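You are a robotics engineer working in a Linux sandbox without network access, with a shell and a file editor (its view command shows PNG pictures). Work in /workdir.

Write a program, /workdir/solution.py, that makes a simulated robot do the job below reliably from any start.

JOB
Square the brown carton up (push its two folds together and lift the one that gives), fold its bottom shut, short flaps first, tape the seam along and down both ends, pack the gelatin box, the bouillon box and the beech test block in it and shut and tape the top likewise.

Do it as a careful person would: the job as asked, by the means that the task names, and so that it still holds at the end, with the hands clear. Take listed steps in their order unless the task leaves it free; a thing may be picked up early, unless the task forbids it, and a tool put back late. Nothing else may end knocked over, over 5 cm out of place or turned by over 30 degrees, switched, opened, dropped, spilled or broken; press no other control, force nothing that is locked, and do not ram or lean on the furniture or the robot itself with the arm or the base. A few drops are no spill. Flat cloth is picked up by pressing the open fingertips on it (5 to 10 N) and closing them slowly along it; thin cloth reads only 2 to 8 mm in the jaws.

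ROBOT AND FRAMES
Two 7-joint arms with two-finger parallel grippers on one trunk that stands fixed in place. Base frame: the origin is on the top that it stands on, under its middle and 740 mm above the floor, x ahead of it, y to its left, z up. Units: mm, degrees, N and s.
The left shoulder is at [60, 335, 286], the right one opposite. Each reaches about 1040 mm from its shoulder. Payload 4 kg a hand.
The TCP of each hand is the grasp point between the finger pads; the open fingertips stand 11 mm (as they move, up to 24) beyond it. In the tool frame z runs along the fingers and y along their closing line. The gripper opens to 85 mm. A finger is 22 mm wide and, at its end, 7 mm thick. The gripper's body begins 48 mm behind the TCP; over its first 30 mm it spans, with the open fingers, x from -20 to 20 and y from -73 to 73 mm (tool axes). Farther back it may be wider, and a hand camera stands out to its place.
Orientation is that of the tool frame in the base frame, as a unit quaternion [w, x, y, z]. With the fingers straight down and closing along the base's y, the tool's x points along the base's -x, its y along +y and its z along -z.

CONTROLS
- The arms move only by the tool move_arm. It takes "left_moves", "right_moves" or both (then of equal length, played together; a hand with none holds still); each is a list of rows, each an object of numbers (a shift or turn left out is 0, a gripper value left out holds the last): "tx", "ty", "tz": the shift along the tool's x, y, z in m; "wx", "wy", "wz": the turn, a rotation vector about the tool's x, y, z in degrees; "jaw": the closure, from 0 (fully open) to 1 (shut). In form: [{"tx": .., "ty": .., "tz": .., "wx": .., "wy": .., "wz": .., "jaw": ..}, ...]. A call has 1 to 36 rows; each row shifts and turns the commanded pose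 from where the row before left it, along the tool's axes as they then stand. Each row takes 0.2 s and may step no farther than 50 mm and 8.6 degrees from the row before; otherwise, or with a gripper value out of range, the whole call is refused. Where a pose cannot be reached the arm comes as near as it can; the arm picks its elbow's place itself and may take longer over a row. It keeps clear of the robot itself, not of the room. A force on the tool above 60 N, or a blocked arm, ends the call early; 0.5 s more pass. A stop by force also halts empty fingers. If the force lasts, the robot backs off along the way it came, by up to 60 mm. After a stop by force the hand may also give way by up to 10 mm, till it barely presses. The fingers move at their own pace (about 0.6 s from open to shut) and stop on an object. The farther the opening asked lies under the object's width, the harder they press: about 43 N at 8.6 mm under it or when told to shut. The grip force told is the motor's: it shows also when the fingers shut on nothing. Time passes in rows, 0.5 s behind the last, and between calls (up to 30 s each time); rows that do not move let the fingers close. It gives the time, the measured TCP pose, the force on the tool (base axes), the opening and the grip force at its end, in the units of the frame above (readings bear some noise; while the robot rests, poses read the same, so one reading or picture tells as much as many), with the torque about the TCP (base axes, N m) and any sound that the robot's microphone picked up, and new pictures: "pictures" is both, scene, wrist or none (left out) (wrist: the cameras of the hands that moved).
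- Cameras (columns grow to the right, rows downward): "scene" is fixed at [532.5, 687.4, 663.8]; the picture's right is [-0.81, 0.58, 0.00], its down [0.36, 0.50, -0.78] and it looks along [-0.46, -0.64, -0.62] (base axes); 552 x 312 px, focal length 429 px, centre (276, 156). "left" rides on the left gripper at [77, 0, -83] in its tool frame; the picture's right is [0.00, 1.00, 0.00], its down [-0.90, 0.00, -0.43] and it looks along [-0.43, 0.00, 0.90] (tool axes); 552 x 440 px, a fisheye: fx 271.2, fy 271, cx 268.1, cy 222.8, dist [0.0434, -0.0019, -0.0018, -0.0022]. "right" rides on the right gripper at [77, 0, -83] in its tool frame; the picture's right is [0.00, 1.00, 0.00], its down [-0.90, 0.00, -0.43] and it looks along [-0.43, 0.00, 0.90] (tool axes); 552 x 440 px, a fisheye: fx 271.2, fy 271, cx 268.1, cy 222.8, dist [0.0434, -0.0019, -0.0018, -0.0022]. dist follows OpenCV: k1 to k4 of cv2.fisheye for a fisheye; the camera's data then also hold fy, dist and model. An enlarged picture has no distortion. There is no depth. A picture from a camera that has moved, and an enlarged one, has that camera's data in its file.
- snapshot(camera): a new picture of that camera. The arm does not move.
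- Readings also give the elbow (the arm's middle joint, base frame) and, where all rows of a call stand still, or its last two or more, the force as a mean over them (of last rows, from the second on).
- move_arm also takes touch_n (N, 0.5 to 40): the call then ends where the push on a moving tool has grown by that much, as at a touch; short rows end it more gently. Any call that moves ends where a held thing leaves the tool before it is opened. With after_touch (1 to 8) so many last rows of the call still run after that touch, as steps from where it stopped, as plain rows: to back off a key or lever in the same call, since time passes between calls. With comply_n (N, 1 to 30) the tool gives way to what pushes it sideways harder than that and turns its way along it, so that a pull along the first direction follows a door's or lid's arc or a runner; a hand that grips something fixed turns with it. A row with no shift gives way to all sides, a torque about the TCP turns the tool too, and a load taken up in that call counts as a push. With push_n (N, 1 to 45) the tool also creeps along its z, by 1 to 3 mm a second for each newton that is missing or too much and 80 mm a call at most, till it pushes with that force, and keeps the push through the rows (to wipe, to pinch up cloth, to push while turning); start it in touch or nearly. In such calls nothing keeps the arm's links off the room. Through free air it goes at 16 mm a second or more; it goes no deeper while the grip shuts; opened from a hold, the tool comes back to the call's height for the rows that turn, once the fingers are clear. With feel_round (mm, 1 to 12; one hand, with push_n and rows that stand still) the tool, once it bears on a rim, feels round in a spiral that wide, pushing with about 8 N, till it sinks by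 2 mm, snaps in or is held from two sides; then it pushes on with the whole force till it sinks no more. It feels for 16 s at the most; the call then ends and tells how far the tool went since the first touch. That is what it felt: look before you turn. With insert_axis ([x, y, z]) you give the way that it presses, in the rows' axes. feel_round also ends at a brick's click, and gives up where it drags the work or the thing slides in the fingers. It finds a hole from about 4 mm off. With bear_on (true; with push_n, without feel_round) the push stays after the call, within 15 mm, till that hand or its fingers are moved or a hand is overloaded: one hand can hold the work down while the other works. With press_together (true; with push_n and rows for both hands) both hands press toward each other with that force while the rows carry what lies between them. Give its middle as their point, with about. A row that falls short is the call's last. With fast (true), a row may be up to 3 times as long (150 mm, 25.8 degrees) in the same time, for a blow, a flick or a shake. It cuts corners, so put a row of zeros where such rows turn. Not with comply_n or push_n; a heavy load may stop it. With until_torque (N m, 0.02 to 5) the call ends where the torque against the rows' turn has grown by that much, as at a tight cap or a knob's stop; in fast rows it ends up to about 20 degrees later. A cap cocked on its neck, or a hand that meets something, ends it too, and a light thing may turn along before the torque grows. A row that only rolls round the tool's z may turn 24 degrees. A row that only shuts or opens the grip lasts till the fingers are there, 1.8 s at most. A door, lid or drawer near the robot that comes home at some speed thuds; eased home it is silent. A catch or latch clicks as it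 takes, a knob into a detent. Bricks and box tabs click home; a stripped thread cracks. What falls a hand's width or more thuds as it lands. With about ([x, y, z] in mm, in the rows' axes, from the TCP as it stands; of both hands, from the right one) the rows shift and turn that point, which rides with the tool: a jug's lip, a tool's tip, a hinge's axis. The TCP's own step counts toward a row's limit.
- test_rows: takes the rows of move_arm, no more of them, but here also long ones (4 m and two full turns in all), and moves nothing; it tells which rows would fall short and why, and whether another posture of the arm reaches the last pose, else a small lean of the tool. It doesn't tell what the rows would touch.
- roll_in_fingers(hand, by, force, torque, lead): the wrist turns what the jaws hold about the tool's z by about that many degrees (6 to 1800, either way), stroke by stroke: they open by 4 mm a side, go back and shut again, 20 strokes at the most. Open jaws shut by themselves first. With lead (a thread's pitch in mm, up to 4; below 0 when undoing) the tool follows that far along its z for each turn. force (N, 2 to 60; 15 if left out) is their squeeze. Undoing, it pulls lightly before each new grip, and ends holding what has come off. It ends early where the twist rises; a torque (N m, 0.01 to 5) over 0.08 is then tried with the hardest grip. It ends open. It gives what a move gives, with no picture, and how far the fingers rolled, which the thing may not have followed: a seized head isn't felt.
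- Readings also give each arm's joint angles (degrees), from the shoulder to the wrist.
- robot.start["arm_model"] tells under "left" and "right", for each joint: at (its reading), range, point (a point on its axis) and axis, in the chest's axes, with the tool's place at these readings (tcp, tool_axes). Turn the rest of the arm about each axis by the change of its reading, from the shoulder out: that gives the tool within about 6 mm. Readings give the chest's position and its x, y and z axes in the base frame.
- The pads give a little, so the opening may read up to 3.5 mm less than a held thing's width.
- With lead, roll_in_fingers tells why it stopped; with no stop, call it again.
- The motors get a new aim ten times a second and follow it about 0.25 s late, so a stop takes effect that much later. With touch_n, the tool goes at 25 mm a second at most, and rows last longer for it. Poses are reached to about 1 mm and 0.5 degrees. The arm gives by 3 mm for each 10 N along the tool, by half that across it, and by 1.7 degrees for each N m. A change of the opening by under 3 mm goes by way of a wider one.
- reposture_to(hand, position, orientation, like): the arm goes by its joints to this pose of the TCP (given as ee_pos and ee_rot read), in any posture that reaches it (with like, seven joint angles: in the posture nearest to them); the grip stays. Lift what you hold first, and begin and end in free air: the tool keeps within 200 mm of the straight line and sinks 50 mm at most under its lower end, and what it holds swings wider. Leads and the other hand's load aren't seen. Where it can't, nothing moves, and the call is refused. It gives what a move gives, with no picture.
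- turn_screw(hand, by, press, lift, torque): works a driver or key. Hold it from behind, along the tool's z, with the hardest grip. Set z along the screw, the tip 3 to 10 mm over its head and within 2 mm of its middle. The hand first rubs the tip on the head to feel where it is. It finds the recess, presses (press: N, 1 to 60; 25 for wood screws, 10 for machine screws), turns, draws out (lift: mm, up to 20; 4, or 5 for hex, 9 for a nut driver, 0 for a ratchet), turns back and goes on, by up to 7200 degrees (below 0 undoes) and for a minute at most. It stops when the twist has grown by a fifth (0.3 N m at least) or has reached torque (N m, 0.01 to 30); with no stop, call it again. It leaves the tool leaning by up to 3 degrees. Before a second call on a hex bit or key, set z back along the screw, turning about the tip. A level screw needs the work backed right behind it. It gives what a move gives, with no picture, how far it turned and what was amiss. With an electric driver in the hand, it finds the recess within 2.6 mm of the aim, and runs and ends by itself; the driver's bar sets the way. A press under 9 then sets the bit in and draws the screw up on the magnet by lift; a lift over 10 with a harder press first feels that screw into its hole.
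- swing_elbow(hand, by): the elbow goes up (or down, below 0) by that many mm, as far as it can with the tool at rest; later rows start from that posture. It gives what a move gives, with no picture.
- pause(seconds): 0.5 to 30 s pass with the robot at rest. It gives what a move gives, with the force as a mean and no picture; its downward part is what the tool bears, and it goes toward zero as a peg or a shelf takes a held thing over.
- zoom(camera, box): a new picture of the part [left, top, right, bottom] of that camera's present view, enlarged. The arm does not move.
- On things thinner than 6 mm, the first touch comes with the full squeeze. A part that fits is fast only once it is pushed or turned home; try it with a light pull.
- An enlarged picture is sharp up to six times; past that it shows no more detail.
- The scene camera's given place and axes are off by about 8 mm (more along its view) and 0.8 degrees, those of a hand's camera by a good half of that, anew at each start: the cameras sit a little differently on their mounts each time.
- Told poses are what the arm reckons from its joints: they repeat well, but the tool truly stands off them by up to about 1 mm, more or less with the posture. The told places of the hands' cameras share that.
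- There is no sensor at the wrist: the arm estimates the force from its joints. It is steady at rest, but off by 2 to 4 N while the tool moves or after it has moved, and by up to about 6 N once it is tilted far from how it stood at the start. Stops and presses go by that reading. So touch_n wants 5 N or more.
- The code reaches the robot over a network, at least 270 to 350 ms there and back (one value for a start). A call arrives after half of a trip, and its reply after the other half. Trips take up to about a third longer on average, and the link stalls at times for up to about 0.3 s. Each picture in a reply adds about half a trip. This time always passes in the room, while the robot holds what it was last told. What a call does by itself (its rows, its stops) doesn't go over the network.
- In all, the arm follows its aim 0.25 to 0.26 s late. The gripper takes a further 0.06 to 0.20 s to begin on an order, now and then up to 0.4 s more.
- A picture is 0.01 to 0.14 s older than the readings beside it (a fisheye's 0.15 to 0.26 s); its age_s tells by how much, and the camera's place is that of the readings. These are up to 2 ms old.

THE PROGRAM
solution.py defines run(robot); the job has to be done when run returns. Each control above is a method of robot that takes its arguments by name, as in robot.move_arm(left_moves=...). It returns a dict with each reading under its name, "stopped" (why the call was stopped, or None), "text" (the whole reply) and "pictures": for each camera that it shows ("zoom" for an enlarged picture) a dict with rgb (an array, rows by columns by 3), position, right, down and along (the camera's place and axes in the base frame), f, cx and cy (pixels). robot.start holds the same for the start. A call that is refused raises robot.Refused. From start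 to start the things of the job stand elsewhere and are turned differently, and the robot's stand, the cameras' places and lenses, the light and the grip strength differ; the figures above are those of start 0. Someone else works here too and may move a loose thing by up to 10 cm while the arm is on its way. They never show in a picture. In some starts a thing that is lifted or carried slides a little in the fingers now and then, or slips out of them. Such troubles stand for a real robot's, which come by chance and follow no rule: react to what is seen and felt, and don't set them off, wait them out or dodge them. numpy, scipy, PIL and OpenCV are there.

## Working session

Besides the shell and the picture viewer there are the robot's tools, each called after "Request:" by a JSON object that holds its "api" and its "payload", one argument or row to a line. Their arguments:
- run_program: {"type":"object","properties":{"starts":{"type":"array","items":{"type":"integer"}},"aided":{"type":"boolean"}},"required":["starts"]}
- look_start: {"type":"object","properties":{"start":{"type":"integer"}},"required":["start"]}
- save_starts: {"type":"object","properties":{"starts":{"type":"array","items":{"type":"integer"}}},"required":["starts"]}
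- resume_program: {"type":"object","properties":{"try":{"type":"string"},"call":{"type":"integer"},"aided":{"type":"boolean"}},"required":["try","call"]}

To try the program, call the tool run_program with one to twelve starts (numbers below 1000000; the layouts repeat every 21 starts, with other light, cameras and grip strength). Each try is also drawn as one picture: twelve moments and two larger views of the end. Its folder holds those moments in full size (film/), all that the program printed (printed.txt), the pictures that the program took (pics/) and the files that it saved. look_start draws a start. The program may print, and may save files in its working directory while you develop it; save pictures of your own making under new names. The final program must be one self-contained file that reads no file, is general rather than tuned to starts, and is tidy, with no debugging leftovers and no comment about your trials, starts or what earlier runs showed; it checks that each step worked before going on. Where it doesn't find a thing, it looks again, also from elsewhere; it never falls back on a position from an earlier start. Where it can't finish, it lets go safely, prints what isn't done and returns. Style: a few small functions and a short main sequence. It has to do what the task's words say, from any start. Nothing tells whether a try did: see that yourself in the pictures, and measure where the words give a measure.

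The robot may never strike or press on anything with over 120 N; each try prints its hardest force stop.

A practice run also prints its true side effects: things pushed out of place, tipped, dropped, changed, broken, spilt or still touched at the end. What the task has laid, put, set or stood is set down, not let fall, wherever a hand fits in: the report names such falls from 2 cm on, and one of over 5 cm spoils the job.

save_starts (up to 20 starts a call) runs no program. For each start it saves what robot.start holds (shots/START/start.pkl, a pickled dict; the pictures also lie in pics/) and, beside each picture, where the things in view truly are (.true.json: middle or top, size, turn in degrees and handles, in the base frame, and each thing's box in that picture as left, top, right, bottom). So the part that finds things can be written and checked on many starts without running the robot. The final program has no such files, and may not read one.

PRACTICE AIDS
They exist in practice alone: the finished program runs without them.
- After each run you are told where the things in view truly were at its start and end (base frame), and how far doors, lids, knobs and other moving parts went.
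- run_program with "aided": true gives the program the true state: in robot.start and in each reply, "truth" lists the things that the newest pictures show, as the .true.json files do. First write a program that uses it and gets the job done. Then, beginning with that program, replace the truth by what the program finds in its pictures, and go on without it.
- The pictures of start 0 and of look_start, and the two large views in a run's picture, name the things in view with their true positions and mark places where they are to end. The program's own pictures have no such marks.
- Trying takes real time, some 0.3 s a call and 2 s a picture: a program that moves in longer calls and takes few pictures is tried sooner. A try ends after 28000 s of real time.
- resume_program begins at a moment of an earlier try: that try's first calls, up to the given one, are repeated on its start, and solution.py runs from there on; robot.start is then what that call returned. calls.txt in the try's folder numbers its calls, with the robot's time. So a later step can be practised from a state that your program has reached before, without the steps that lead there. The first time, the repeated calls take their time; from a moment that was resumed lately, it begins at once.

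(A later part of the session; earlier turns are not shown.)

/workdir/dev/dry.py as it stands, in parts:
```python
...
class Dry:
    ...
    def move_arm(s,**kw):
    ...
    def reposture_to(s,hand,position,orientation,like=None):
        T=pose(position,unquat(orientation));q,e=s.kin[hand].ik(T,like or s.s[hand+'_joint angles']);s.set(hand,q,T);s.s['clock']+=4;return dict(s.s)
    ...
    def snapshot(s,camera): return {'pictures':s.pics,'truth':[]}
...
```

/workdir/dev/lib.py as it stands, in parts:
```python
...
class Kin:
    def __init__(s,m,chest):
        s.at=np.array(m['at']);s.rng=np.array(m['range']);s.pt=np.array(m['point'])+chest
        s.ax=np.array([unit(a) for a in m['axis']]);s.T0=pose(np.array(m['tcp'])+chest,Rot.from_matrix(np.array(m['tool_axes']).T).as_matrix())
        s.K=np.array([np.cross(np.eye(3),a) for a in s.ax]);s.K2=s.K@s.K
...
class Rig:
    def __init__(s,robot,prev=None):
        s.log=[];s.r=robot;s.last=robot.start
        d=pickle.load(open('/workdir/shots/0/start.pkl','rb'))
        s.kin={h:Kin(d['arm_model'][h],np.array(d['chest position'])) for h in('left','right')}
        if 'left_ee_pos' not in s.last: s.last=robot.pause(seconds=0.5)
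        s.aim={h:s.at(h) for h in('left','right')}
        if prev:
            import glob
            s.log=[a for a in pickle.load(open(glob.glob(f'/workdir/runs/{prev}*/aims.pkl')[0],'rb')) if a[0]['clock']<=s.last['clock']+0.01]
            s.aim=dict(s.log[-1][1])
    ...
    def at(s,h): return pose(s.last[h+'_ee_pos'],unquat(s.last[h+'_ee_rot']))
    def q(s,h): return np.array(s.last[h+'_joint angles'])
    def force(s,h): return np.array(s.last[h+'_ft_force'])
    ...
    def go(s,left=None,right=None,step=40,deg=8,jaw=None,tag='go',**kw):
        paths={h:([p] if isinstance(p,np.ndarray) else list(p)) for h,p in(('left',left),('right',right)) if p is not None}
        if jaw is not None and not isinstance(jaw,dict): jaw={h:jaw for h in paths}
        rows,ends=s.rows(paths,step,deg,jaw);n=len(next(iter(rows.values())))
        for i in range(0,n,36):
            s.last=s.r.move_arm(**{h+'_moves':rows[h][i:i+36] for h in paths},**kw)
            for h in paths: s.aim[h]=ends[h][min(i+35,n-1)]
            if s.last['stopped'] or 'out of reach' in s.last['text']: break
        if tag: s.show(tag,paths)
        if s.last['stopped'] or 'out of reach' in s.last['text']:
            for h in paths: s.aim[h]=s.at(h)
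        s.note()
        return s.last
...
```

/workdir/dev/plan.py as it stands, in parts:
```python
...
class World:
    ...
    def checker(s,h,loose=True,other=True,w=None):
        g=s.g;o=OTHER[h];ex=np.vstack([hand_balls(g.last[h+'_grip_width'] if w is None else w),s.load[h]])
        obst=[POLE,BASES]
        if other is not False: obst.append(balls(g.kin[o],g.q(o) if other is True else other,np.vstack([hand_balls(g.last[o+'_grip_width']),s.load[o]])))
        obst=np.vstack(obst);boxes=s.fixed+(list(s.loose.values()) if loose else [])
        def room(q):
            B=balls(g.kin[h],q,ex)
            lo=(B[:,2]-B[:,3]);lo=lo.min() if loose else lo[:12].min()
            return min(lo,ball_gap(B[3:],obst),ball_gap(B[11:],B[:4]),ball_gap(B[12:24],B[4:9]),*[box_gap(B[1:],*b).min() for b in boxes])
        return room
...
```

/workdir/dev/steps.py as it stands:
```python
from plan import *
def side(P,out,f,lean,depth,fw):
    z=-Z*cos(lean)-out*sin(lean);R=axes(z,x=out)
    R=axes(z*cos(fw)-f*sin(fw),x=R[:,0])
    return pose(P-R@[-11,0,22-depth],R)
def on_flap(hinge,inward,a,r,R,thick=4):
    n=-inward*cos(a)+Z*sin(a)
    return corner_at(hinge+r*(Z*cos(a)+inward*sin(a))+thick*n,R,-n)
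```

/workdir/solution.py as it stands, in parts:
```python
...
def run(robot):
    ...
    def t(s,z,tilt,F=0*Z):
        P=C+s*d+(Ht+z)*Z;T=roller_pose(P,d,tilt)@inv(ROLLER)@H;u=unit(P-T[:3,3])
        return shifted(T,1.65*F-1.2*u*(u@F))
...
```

```bash
mkdir -p /workdir/src && cd /workdir && cat > src/a_geometry.py <<'EOF'
"""Squares up a flat carton, tapes its bottom, packs three things in it and tapes its top.

Lengths are in mm, angles in degrees, forces in N. A pose is a 4 x 4 matrix in the base frame.
"""
import itertools
import re

import cv2
import numpy as np
from scipy.optimize import least_squares
from scipy.spatial.transform import Rotation

X, Y, Z = np.eye(3)
inv, norm = np.linalg.inv, np.linalg.norm
HANDS = ("left", "right")
OTHER = {"left": "right", "right": "left"}
SIDE = {"left": 1, "right": -1}


class Failed(Exception):
    """A step did not work."""


class Dropped(Failed):
    """What a hand held has left it."""


# ---------------------------------------------------------------- geometry

def sin(angle):
    return np.sin(np.radians(angle))


def cos(angle):
    return np.cos(np.radians(angle))


def unit(v):
    return np.asarray(v, float) / norm(v, axis=-1, keepdims=True)


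def heading(angle):
    return X * cos(angle) + Y * sin(angle)


def bearing(v):
    return np.degrees(np.arctan2(v[1], v[0]))


def turn(axis, angle):
    return Rotation.from_rotvec(unit(axis) * angle, degrees=True).as_matrix()


def turn_of(R):
    return Rotation.from_matrix(R).as_rotvec(degrees=True)


def pose(p, R=np.eye(3)):
    T = np.eye(4)
    T[:3, :3], T[:3, 3] = R, p
    return T


def axes(z, x):
    """The rotation with this z axis whose x axis is nearest to x."""
    y = unit(np.cross(z, x))
    return np.column_stack([np.cross(y, unit(z)), y, unit(z)])


def leaning(out, lean):
    """A hand that points down and has its wrist and its camera leant toward out."""
    return axes(-Z * cos(lean) - out * sin(lean), out)


def shifted(T, by):
    return pose(by) @ T


def carried(T, points):
    """Points, or balls (points with a radius), taken from the frame T to the frame that T is in."""
    moved = points[..., :3] @ T[..., :3, :3].swapaxes(-1, -2) + T[..., None, :3, 3]
    rest = np.broadcast_to(points[..., 3:], moved.shape[:-1] + (points.shape[-1] - 3,))
    return np.concatenate([moved, rest], -1)


def apart(A, B):
    """Distance and angle between two poses."""
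    return norm(A[:3, 3] - B[:3, 3]), norm(turn_of(A[:3, :3].T @ B[:3, :3]))


def between(A, B, share):
    R = Rotation.from_rotvec(turn_of(A[:3, :3].T @ B[:3, :3]) * share, degrees=True).as_matrix()
    return pose(A[:3, 3] + (B[:3, 3] - A[:3, 3]) * share, A[:3, :3] @ R)


def subdivided(paths, step, angle):
    """Equally long paths, cut alike into pieces no longer than step and angle."""
    out = [[path[0]] for path in paths]
    for i in range(1, len(paths[0])):
        longest = np.max([apart(path[i - 1], path[i]) for path in paths], 0) / (step, angle)
        n = max(1, int(np.ceil(longest.max() - 1e-6)))
        for path, fine in zip(paths, out):
            fine += [between(path[i - 1], path[i], (k + 1) / n) for k in range(n)]
    return out


def ball_gap(A, B):
    """The least gap between two sets of balls."""
    A, B = A[..., :, None, :], B[..., None, :, :]
    return (norm(A[..., :3] - B[..., :3], axis=-1) - A[..., 3] - B[..., 3]).min((-1, -2))


def box_gap(balls, T, half):
    """The least gap between a set of balls and a box."""
    d = np.abs((balls[..., :3] - T[:3, 3]) @ T[:3, :3]) - half
    return (norm(np.maximum(d, 0), axis=-1) + np.minimum(d.max(-1), 0) - balls[..., 3]).min(-1)


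EOF
cat > src/b_motion.py <<'EOF'
# ---------------------------------------------------------------- arms

TRUNK = np.array([[0, 0, 15, 55], [40, 0, 72, 34], [0, 0, 72, 34], [-50, 0, 72, 38]]
                 + [[(80 - z) / 8, 0, z, 24] for z in range(110, 1100, 40)]
                 + [[60, y, z, 50] for y in (330, -330) for z in range(25, 250, 50)], float)
FINGERTIPS = np.array([[x, y, 23.7] for x in (11, -11) for y in (5, -5)])


def hand_balls(opening):
    """Balls that cover a hand, in its tool frame."""
    y, s = opening / 2 + 6, opening / 85
    half = np.array([[0, y, 12 - 13 * s, 11], [0, y + 8, -18 - 13 * s, 17],
                     [0, 42 + 12 * s, -62 - 5 * s, 20], [57, 26, -152, 24]])
    body = [[0, 0, -72, 25], [0, 0, -120, 42], [-40, 0, -100, 22], [80, 0, -100, 20],
            [0, 0, -170, 40], [0, 0, -215, 40], [0, 0, -260, 48]]
    return np.vstack([half, half * [1, -1, 1, 1], body])


def touching(point, R, direction):
    """The tool pose at which the fingertips, coming along direction, just touch point."""
    corners = FINGERTIPS @ R.T
    reach = corners @ direction
    return pose(point - corners[reach > reach.max() - 0.01].mean(0), R)


class Chain:
    """Kinematics of one arm, for many postures at once."""

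    def __init__(self, model, chest):
        self.zero = np.array(model["at"])
        self.low, self.high = np.array(model["range"], float).T
        self.points, self.axes = np.array(model["point"]) + chest, unit(model["axis"])
        tool_axes = np.array(model["tool_axes"])
        self.tool = pose(model["tcp"] + chest, axes(tool_axes[2], tool_axes[0]))
        self.cross = np.array([np.cross(np.eye(3), axis) for axis in self.axes])

    def forward(self, q):
        """Tool poses, joint points and joint axes."""
        angle = (q - self.zero).T[..., None, None]
        cross, points = self.cross[:, None], self.points[:, None, :, None]
        M = np.tile(np.eye(4), (7, len(q), 1, 1))
        M[..., :3, :3] += sin(angle) * cross + (1 - cos(angle)) * (cross @ cross)
        M[..., :3, 3:] = points - M[..., :3, :3] @ points
        M = np.array(list(itertools.accumulate(M, np.matmul)))
        points = (M[..., :3, :3] @ points + M[..., :3, 3:])[..., 0]
        directions = (M[..., :3, :3] @ self.axes[:, None, :, None])[..., 0]
        return M[-1] @ self.tool, points.swapaxes(0, 1), directions.swapaxes(0, 1)

    def solve(self, T, q, rounds):
        """The postures that q settle into for the pose T, and which of them reach it."""
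        for _ in range(rounds):
            F, points, directions = self.forward(q)
            twist = np.radians(turn_of(T[:3, :3] @ F[:, :3, :3].swapaxes(1, 2)))
            error = np.hstack([T[:3, 3] - F[:, :3, 3], 200 * twist])
            size = norm(error, axis=1)
            if size.max() < 0.3:
                break
            J = np.concatenate([np.cross(directions, F[:, None, :3, 3] - points), 200 * directions], 2)
            error *= 120 / np.maximum(size, 120)[:, None]
            change = J @ np.linalg.solve(J.swapaxes(1, 2) @ J + 100 * np.eye(6), error[..., None])
            q = np.clip(q + np.degrees(change[..., 0]), self.low, self.high)
        return q, size < 1

    def follow(self, path, q):
        """The runs of postures (run, step, joint) that follow the whole path from near q."""
        runs = np.zeros((len(q), 0, 7))
        for i, T in enumerate(subdivided([path], 40, 10)[0]):
            q, good = self.solve(T, q, 6 if i else 40)
            q, runs = q[good], np.concatenate([runs, q[:, None]], 1)[good]
            if not len(q):
                break
        return runs

    def balls(self, q, hand):
        """Balls that cover the upper arm (7), the forearm (5) and the hand."""
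        T, points, _ = self.forward(q)
        centres = np.concatenate([np.linspace(points[:, 1], points[:, 3], 7, axis=1),
                                  np.linspace(points[:, 3], points[:, 5], 6, axis=1)[:, 1:]], 1)
        radii = np.tile([62, 55, 50, 48, 48, 55, 62, 55, 45, 42, 42, 52], (len(q), 1))
        return np.concatenate([np.dstack([centres, radii]), carried(T, hand)], 1)


def route(start, goal, free, low, high):
    """A short chain of postures with free straight ways between them, by two random trees."""
    def grow(tree, target):
        branch = min(tree, key=lambda b: norm(b[-1] - target))
        for q in np.linspace(branch[-1], target, int(np.abs(target - branch[-1]).max() / 20) + 2)[1:]:
            if not free(branch[-1], q):
                break
            branch = branch + [q]
            tree.append(branch)
        return branch

    if free(start, goal):
        return [start, goal]
    chance, trees = np.random.RandomState(0), ([[start]], [[goal]])
    for k in range(1500):
        target = start + (goal - start) * chance.rand() + chance.randn(7) * (20 + k / 5)
        one = grow(trees[k % 2], np.clip(target, low, high))
        two = grow(trees[1 - k % 2], one[-1])
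        if np.allclose(one[-1], two[-1]):
            rest, way = (two + one[::-1] if k % 2 else one + two[::-1])[1:], [start]
            while rest:
                i = next(i for i in range(len(rest))[::-1] if i == 0 or free(way[-1], rest[i]))
                way, rest = way + [rest[i]], rest[i + 1:]
            return way
    raise Failed("an arm finds no free way")


class Arms:
    """Moves the two arms and keeps them clear of the robot, the room and the things."""

    def __init__(self, robot):
        self.robot, self.reply = robot, robot.start
        chest = np.array(robot.start["chest position"])
        self.chain = {h: Chain(robot.start["arm_model"][h], chest) for h in HANDS}
        self.aim = {h: self.at(h) for h in HANDS}
        self.held = {}
        self.furniture, self.things = [], []

    def at(self, h):
        w, *xyz = self.reply[h + "_ee_rot"]
        return pose(self.reply[h + "_ee_pos"], Rotation.from_quat([*xyz, w]).as_matrix())

    def joints(self, h):
        return np.clip(self.reply[h + "_joint angles"], self.chain[h].low, self.chain[h].high)

    def opening(self, h):
        return self.reply[h + "_grip_width"]

    def give(self, h):
        """How far the hand is pushed off its aim."""
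        return self.at(h)[:3, 3] - self.aim[h][:3, 3]

    def move(self, paths, step=40, angle=8, opening=None, **options):
        """Takes the hands along their paths together. Returns False if a touch ended the move."""
        hands = list(paths)
        rest = subdivided([[self.aim[h], *np.reshape(paths[h], (-1, 4, 4))] for h in hands], step, angle)
        rest, self.heard = [path[1:] for path in rest], ""
        while rest[0]:
            rest = subdivided([[self.aim[h]] + path for h, path in zip(hands, rest)], 45, 8.3)
            rows = {h + "_moves": [self.row(A, B, opening) for A, B in zip(path, path[1:37])]
                    for h, path in zip(hands, rest)}
            self.reply = self.robot.move_arm(**rows, **options)
            self.heard += " ".join(re.findall("heard:(.*)", self.reply["text"]))
            done, why = min(36, len(rest[0]) - 1), self.reply["stopped"]
            self.aim.update({h: path[done] for h, path in zip(hands, rest)})
            if why or "out of reach" in self.reply["text"]:
                self.aim.update({h: self.at(h) for h in hands})
                if "left the tool" not in self.reply["text"]:
                    if "touch_n" in options:
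                        return False
                    raise Failed(f"a move ended early ({why or 'out of reach'})")
                for h in hands:
                    self.check_hold(h)
                done = int(re.search(r"row (\d+)", self.reply["text"])[1]) - 1
            rest = [path[done + 1:] for path in rest]
        return True

    @staticmethod
    def row(A, B, opening):
        D = inv(A) @ B
        row = dict(zip(("tx", "ty", "tz", "wx", "wy", "wz"), np.r_[D[:3, 3] / 1000, turn_of(D[:3, :3])].tolist()))
        return row if opening is None else {**row, "jaw": float(1 - opening / 85)}

    def shift(self, hands, by, **options):
        return self.move({h: shifted(self.aim[h], by) for h in hands}, **options)

    def set_opening(self, hands, opening):
        if any(abs(self.opening(h) - opening) > 2 for h in hands):
            self.shift(hands, 0 * Z, opening=opening)

    def check_hold(self, h):
        if h in self.held and self.opening(h) < 12:
            raise Dropped(f"the {self.held.pop(h)[0].name} left the fingers")

    def body(self, h, opening=None):
        """Balls that cover a hand and what it holds."""
        balls = hand_balls(self.opening(h) if opening is None else opening)
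        if h in self.held:
            thing, grip = self.held[h]
            balls = np.vstack([balls, carried(inv(grip), thing.balls())])
        return balls

    def obstacles(self, but=None):
        lifted = [thing for thing, _ in self.held.values()] + [but]
        return self.furniture + [t.box() for t in self.things if t not in lifted and t.pose is not None]

    def clearance(self, h, q, at_work=False):
        """The room round each posture. A hand at work may touch the table and the things."""
        other = OTHER[h]
        balls = self.chain[h].balls(q, self.body(h))
        robot = np.vstack([TRUNK, self.chain[other].balls(self.joints(other)[None], self.body(other))[0]])
        shy = balls[:, :12] if at_work else balls
        gaps = [(shy[..., 2] - shy[..., 3]).min(1), ball_gap(balls[:, 3:], robot),
                ball_gap(balls[:, 11:], balls[:, :4]), ball_gap(balls[:, 12:24], balls[:, 4:9])]
        gaps += [box_gap(balls[:, 1:], *box) for box in self.furniture]
        return np.min(gaps + [box_gap(shy[:, 1:], *box) for box in self.obstacles()], 0)

    def posture(self, h, path):
        """The best posture from which the arm can follow the path, or None."""
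        chain, now = self.chain[h], self.joints(h)
        chance = np.random.RandomState(0)
        seeds = np.vstack([now, now + chance.randn(20, 7) * 25, chance.uniform(chain.low, chain.high, (80, 7)) * 0.8])
        runs = chain.follow(path, seeds)
        if not len(runs):
            return None
        play = np.minimum(runs - chain.low, chain.high - runs).min(1)
        room = np.array([self.clearance(h, run[::-2], at_work=True).min() for run in runs])
        room = np.minimum(room, self.clearance(h, runs[:, 0], at_work=True))
        bend = np.abs(runs[:, :, [1, 5]]).min((1, 2))
        score = (8 * np.sqrt(np.minimum(play, 30)).sum(1) + 10 * np.sqrt(np.clip(room, 0, 80))
                 + 10 * np.minimum(room, 0) + np.minimum(bend, 20) - 0.12 * np.abs(runs[:, 0] - now).max(1))
        return runs[score.argmax(), 0] if room[score.argmax()] > -5 else None

    def reach(self, h, path):
        """Takes a hand through free air to the start of the path, ready to follow it."""
        chain, start, goal = self.chain[h], self.joints(h), self.posture(h, path)
        if goal is None:
            raise Failed(f"the {h} arm cannot reach {path[0][:3, 3].round()}")
        ends = np.array([start, goal])
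        end_room = self.clearance(h, ends)

        def free(a, b):
            q = np.linspace(a, b, int(np.abs(a - b).max() / 3) + 2)
            wanted = (end_room - 2 + 0.5 * np.abs(q[:, None] - ends).max(2)).min(1)
            return (self.clearance(h, q) > np.minimum(wanted, 25)).all()

        def hops(a, b):
            p = chain.forward(np.linspace(a, b, 9))[0][:, :3, 3]
            if p[:, 2].min() > p[[0, -1], 2].min() - 30 and norm(p - np.linspace(p[0], p[-1], 9), axis=1).max() < 150:
                return [b]
            return hops(a, (a + b) / 2) + hops((a + b) / 2, b)

        way = route(start, goal, free, chain.low + 3, chain.high - 3)
        stations = np.array([q for a, b in zip(way, way[1:]) for q in hops(a, b)])
        for q, T in zip(stations, [*chain.forward(stations)[0][:-1], path[0]]):
            self.hop(h, T, q)

    def hop(self, h, T, q):
        *xyz, w = Rotation.from_matrix(T[:3, :3]).as_quat().tolist()
        self.reply = self.robot.reposture_to(hand=h, position=T[:3, 3].tolist(), orientation=[w, *xyz], like=q.tolist())
        self.aim[h] = self.at(h) if self.reply["stopped"] else T
        self.check_hold(h)
        if self.reply["stopped"]:
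            raise Failed(f"a move ended early ({self.reply['stopped']})")


EOF
python3 - <<'EOF'
import pickle
for s in range(20):
    d=pickle.load(open(f'/workdir/shots/{s}/start.pkl','rb'));print(s,d['left_ee_pos'],d['right_ee_pos'],d['left_ee_rot'],d['chest position'])
p=d['pictures']['left'];print({k:v for k,v in p.items() if k!='rgb'})
import glob
for f in glob.glob('/workdir/runs/*/aims.pkl'):
    for r,a in pickle.load(open(f,'rb')):
        if r.get('stopped'): S=globals().setdefault('S',set());S.add((str(r['stopped']),[l for l in r['text'].split('\n') if 'stop' in l or 'touch' in l][0][:200]))
for s in S: print(s)
EOF
```

```text
0 [440.7, 131.0, 337.8] [500.4, -391.9, 248.8] [0.0, 0.0, 1.0, 0.0] [0.1, 0.2, 285.7]
1 [426.8, 170.3, 251.8] [465.2, -281.9, 327.3] [0.0, 0.001, 1.0, -0.001] [0.1, -0.2, 285.9]
2 [464.5, 381.0, 267.9] [460.1, -13.2, 237.4] [0.0, 0.0, 1.0, 0.0] [-0.0, 0.0, 285.9]
3 [438.7, 461.9, 327.7] [375.7, 1.9, 290.8] [0.0, 0.0, 1.0, 0.0] [-0.0, -0.1, 285.8]
4 [449.2, 504.2, 306.9] [375.6, 27.7, 240.3] [0.0, 0.0, 1.0, 0.0] [0.0, -0.0, 285.8]
5 [410.6, 630.2, 335.5] [376.5, 10.9, 250.3] [0.001, 0.001, 1.0, 0.0] [-0.2, 0.0, 285.8]
6 [416.8, 194.6, 319.9] [430.1, -163.2, 289.7] [0.001, 0.0, 1.0, 0.0] [0.1, -0.0, 285.8]
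7 [395.5, 448.9, 327.4] [370.2, 67.4, 246.0] [0.001, 0.0, 1.0, 0.0] [-0.1, 0.1, 285.8]
8 [410.4, 630.7, 286.1] [375.1, 19.8, 300.0] [0.0, 0.0, 1.0, 0.0] [0.1, 0.0, 285.8]
9 [391.2, 242.0, 322.2] [454.5, -71.3, 295.5] [0.001, 0.0, 1.0, 0.0] [-0.1, -0.0, 285.6]
10 [438.5, 604.9, 293.7] [375.1, 27.2, 260.2] [0.0, 0.0, 1.0, 0.0] [-0.0, -0.0, 285.8]
11 [434.4, 149.0, 331.4] [461.7, -286.9, 334.5] [-0.001, -0.002, 1.0, 0.0] [0.0, -0.1, 285.9]
12 [403.5, 364.9, 311.3] [375.8, -8.4, 339.1] [0.001, -0.001, 1.0, 0.0] [0.0, 0.2, 285.9]
13 [413.4, 490.3, 275.2] [372.9, 45.8, 254.9] [0.0, -0.001, 1.0, 0.0] [0.1, -0.0, 285.8]
14 [498.5, 563.7, 251.7] [373.9, 42.0, 268.2] [0.0, 0.0, 1.0, 0.0] [-0.0, -0.2, 285.9]
15 [433.5, 152.6, 309.8] [468.6, -275.7, 298.1] [0.0, 0.0, 1.0, 0.0] [-0.1, -0.0, 285.9]
16 [459.1, 28.4, 249.1] [491.3, -410.4, 331.2] [0.0, 0.0, 1.0, 0.0] [-0.0, -0.1, 285.7]
17 [401.4, 481.3, 288.6] [372.6, 50.7, 313.6] [0.0, 0.0, 1.0, 0.0] [-0.1, -0.1, 285.8]
18 [381.4, 497.7, 325.8] [372.7, 51.7, 289.7] [0.0, -0.001, 1.0, 0.0] [-0.0, -0.0, 285.8]
19 [387.3, 493.0, 311.1] [370.4, 64.7, 238.5] [0.0, -0.001, 1.0, 0.0] [-0.1, 0.2, 286.0]
{'position': array([310.6, 493.6, 394.4]), 'right': array([-1.1e-03,  1.0e+00,  4.0e-04]), 'down': array([9.032e-01, 8.000e-04, 4.291e-01]), 'along': array([ 4.291e-01,  8.000e-04, -9.032e-01]), 'f': 271.2, 'cx': 268.1, 'cy': 222.8, 'fy': 271.0, 'dist': array([ 0.0434, -0.0019, -0.0018, -0.0022]), 'model': 'fisheye', 'age_s': 0.178}
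("stopped in row 16 (left hand): the force on the tool changed by as much as was asked; the commanded pose now lies on the row's line, as far along as the tool got", "stopped in row 16 (left hand): the force on the tool changed by as much as was asked; the commanded pose now lies on the row's line, as far along as the tool got")
("stopped in row 6 (right hand): the force on the tool changed by as much as was asked; the commanded pose now lies on the row's line, as far along as the tool got", "stopped in row 6 (right hand): the force on the tool changed by as much as was asked; the commanded pose now lies on the row's line, as far along as the tool got")
('stopped in row 3 (left hand): the force on the tool passed its limit at 72 N (the readings are from after the stop); the commanded pose is now the measured one', 'stops so far: 2, the hardest at 78 N')
("stopped in row 15 (left hand): the force on the tool changed by as much as was asked; the commanded pose now lies on the row's line, as far along as the tool got", "stopped in row 15 (left hand): the force on the tool changed by as much as was asked; the commanded pose now lies on the row's line, as far along as the tool got")
('stopped in row 10 (left hand): the force on the tool passed its limit at 95 N (the readings are from after the stop); the commanded pose is now the measured one', 'stops so far: 1, the hardest at 95 N')
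('stopped in row 12 (left hand): the force on the tool passed its limit at 78 N (the readings are from after the stop); the commanded pose is now the measured one', 'stops so far: 1, the hardest at 78 N')
('stopped in row 5 (right hand): the held thing left the tool; the commanded pose is now the measured one', 'stopped in row 5 (right hand): the held thing left the tool; the commanded pose is now the measured one')
('stopped in row 4 (right hand): the arm was blocked; the commanded pose is now the measured one', 'stops so far: 3')
('stopped in row 4 (right hand): the arm was blocked; the commanded pose is now the measured one', 'stops so far: 2')
('stopped in row 4 (right hand): the arm was blocked; the commanded pose is now the measured one', 'stops so far: 1')
('stopped in row 4 (left hand): the held thing left the tool; the commanded pose is now the measured one', 'stopped in row 4 (left hand): the held thing left the tool; the commanded pose is now the measured one')
```

```bash
cd /workdir && python3 - <<'EOF'
s=open('src/b_motion.py').read()
old=s[s.index("    def move(self, paths"):s.index("    @staticmethod\n    def row")]
new='''    def move(self, paths, step=40, angle=8, opening=None, **options):
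        """Takes the hands along their paths together. Returns False if a touch ended the move."""
        hands = list(paths)
        rest = subdivided([[self.aim[h], *np.reshape(paths[h], (-1, 4, 4))] for h in hands], step, angle)
        while len(rest[0]) > 1:
            rest = subdivided([[self.aim[h]] + path[1:] for h, path in zip(hands, rest)], 45, 8.3)
            rows = {h + "_moves": [self.row(A, B, opening) for A, B in zip(path, path[1:37])]
                    for h, path in zip(hands, rest)}
            self.reply = self.robot.move_arm(**rows, **options)
            self.heard += " ".join(re.findall("heard:(.*)", self.reply["text"]))
            why = self.reply["stopped"] or ("out of reach" if "out of reach" in self.reply["text"] else "")
            row = re.search(r"in row (\\d+)", why)
            done = int(row[1]) - 1 if row else min(36, len(rest[0]) - 1) - bool(why)
            rest = [path[done:] for path in rest]
            for h, path in zip(hands, rest):
                self.aim[h] = self.at(h) if why else path[0]
                if "as was asked" in why:
                    way, got = (T[:3, 3] - path[0][:3, 3] for T in (path[1], self.at(h)))
                    self.aim[h] = between(path[0], path[1], got @ way / (way @ way + 1e-9))
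                self.check_hold(h)
            if "as was asked" in why:
                return False
            if why and "left the tool" not in why:
                raise Failed(f"a move ended early ({why})")
        return True

'''
s=s.replace(old,new).replace("        self.held = {}\n","        self.held, self.heard = {}, \"\"\n")
open('src/b_motion.py','w').write(s)
EOF
cat src/a_geometry.py src/b_motion.py > solution.py && cat >> solution.py <<'EOF'
import pickle,time
CAMERA=pose([77,0,-83],axes([-0.4305,0,0.9026],Y))
def view(eye,target,up):
    z=np.subtract(target,eye)
    return pose(eye,axes(z,np.cross(z,up)))@inv(CAMERA)
def run(robot):
    t0=time.time();a=Arms(robot);out=[]
    a.furniture=[(pose(d*(r+1000)),np.array([1000,1000,2000])) for d,r in((X,600),(-X,330),(Y,720),(-Y,720))]+[(pose(d*(r+1000)),np.array([1000,1000,270])) for d,r in((X,400),(-X,120))]
    a.move({h:pose([*a.aim[h][:2,3],400],a.aim[h][:3,:3]) for h in HANDS})
    for eye,target,up in(([200,180,560],[150,150,0],-X),([300,470,520],[250,470,0],X)):
        for h in sorted(HANDS,key=lambda h:SIDE[h]*a.aim[h][1,3]):
            m=np.array([1,SIDE[h],1]);t1=time.process_time()
            a.reach(h,[view(eye*m,target*m,up)])
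            r=robot.snapshot(camera=h);out.append((h,r['pictures'][h],r.get('truth'),{k:v for k,v in a.reply.items() if k!='pictures'}))
    if not hasattr(robot,'dry'): pickle.dump(out,open('views.pkl','wb'))
    print(round(t0)%10000,round(time.time()-t0),a.reply['clock'])
EOF
for s in 0 2 5 14 16; do ( time python3 dev/dry.py $s ) 2>&1 | grep -v -e '^$' -e sys -e user; done
```

```text
197 0 29.6
real	0m0.794s
198 0 33.8
real	0m0.634s
198 0 25.6
real	0m0.611s
199 0 25.6
real	0m0.624s
199 0 37.6
real	0m0.544s
```

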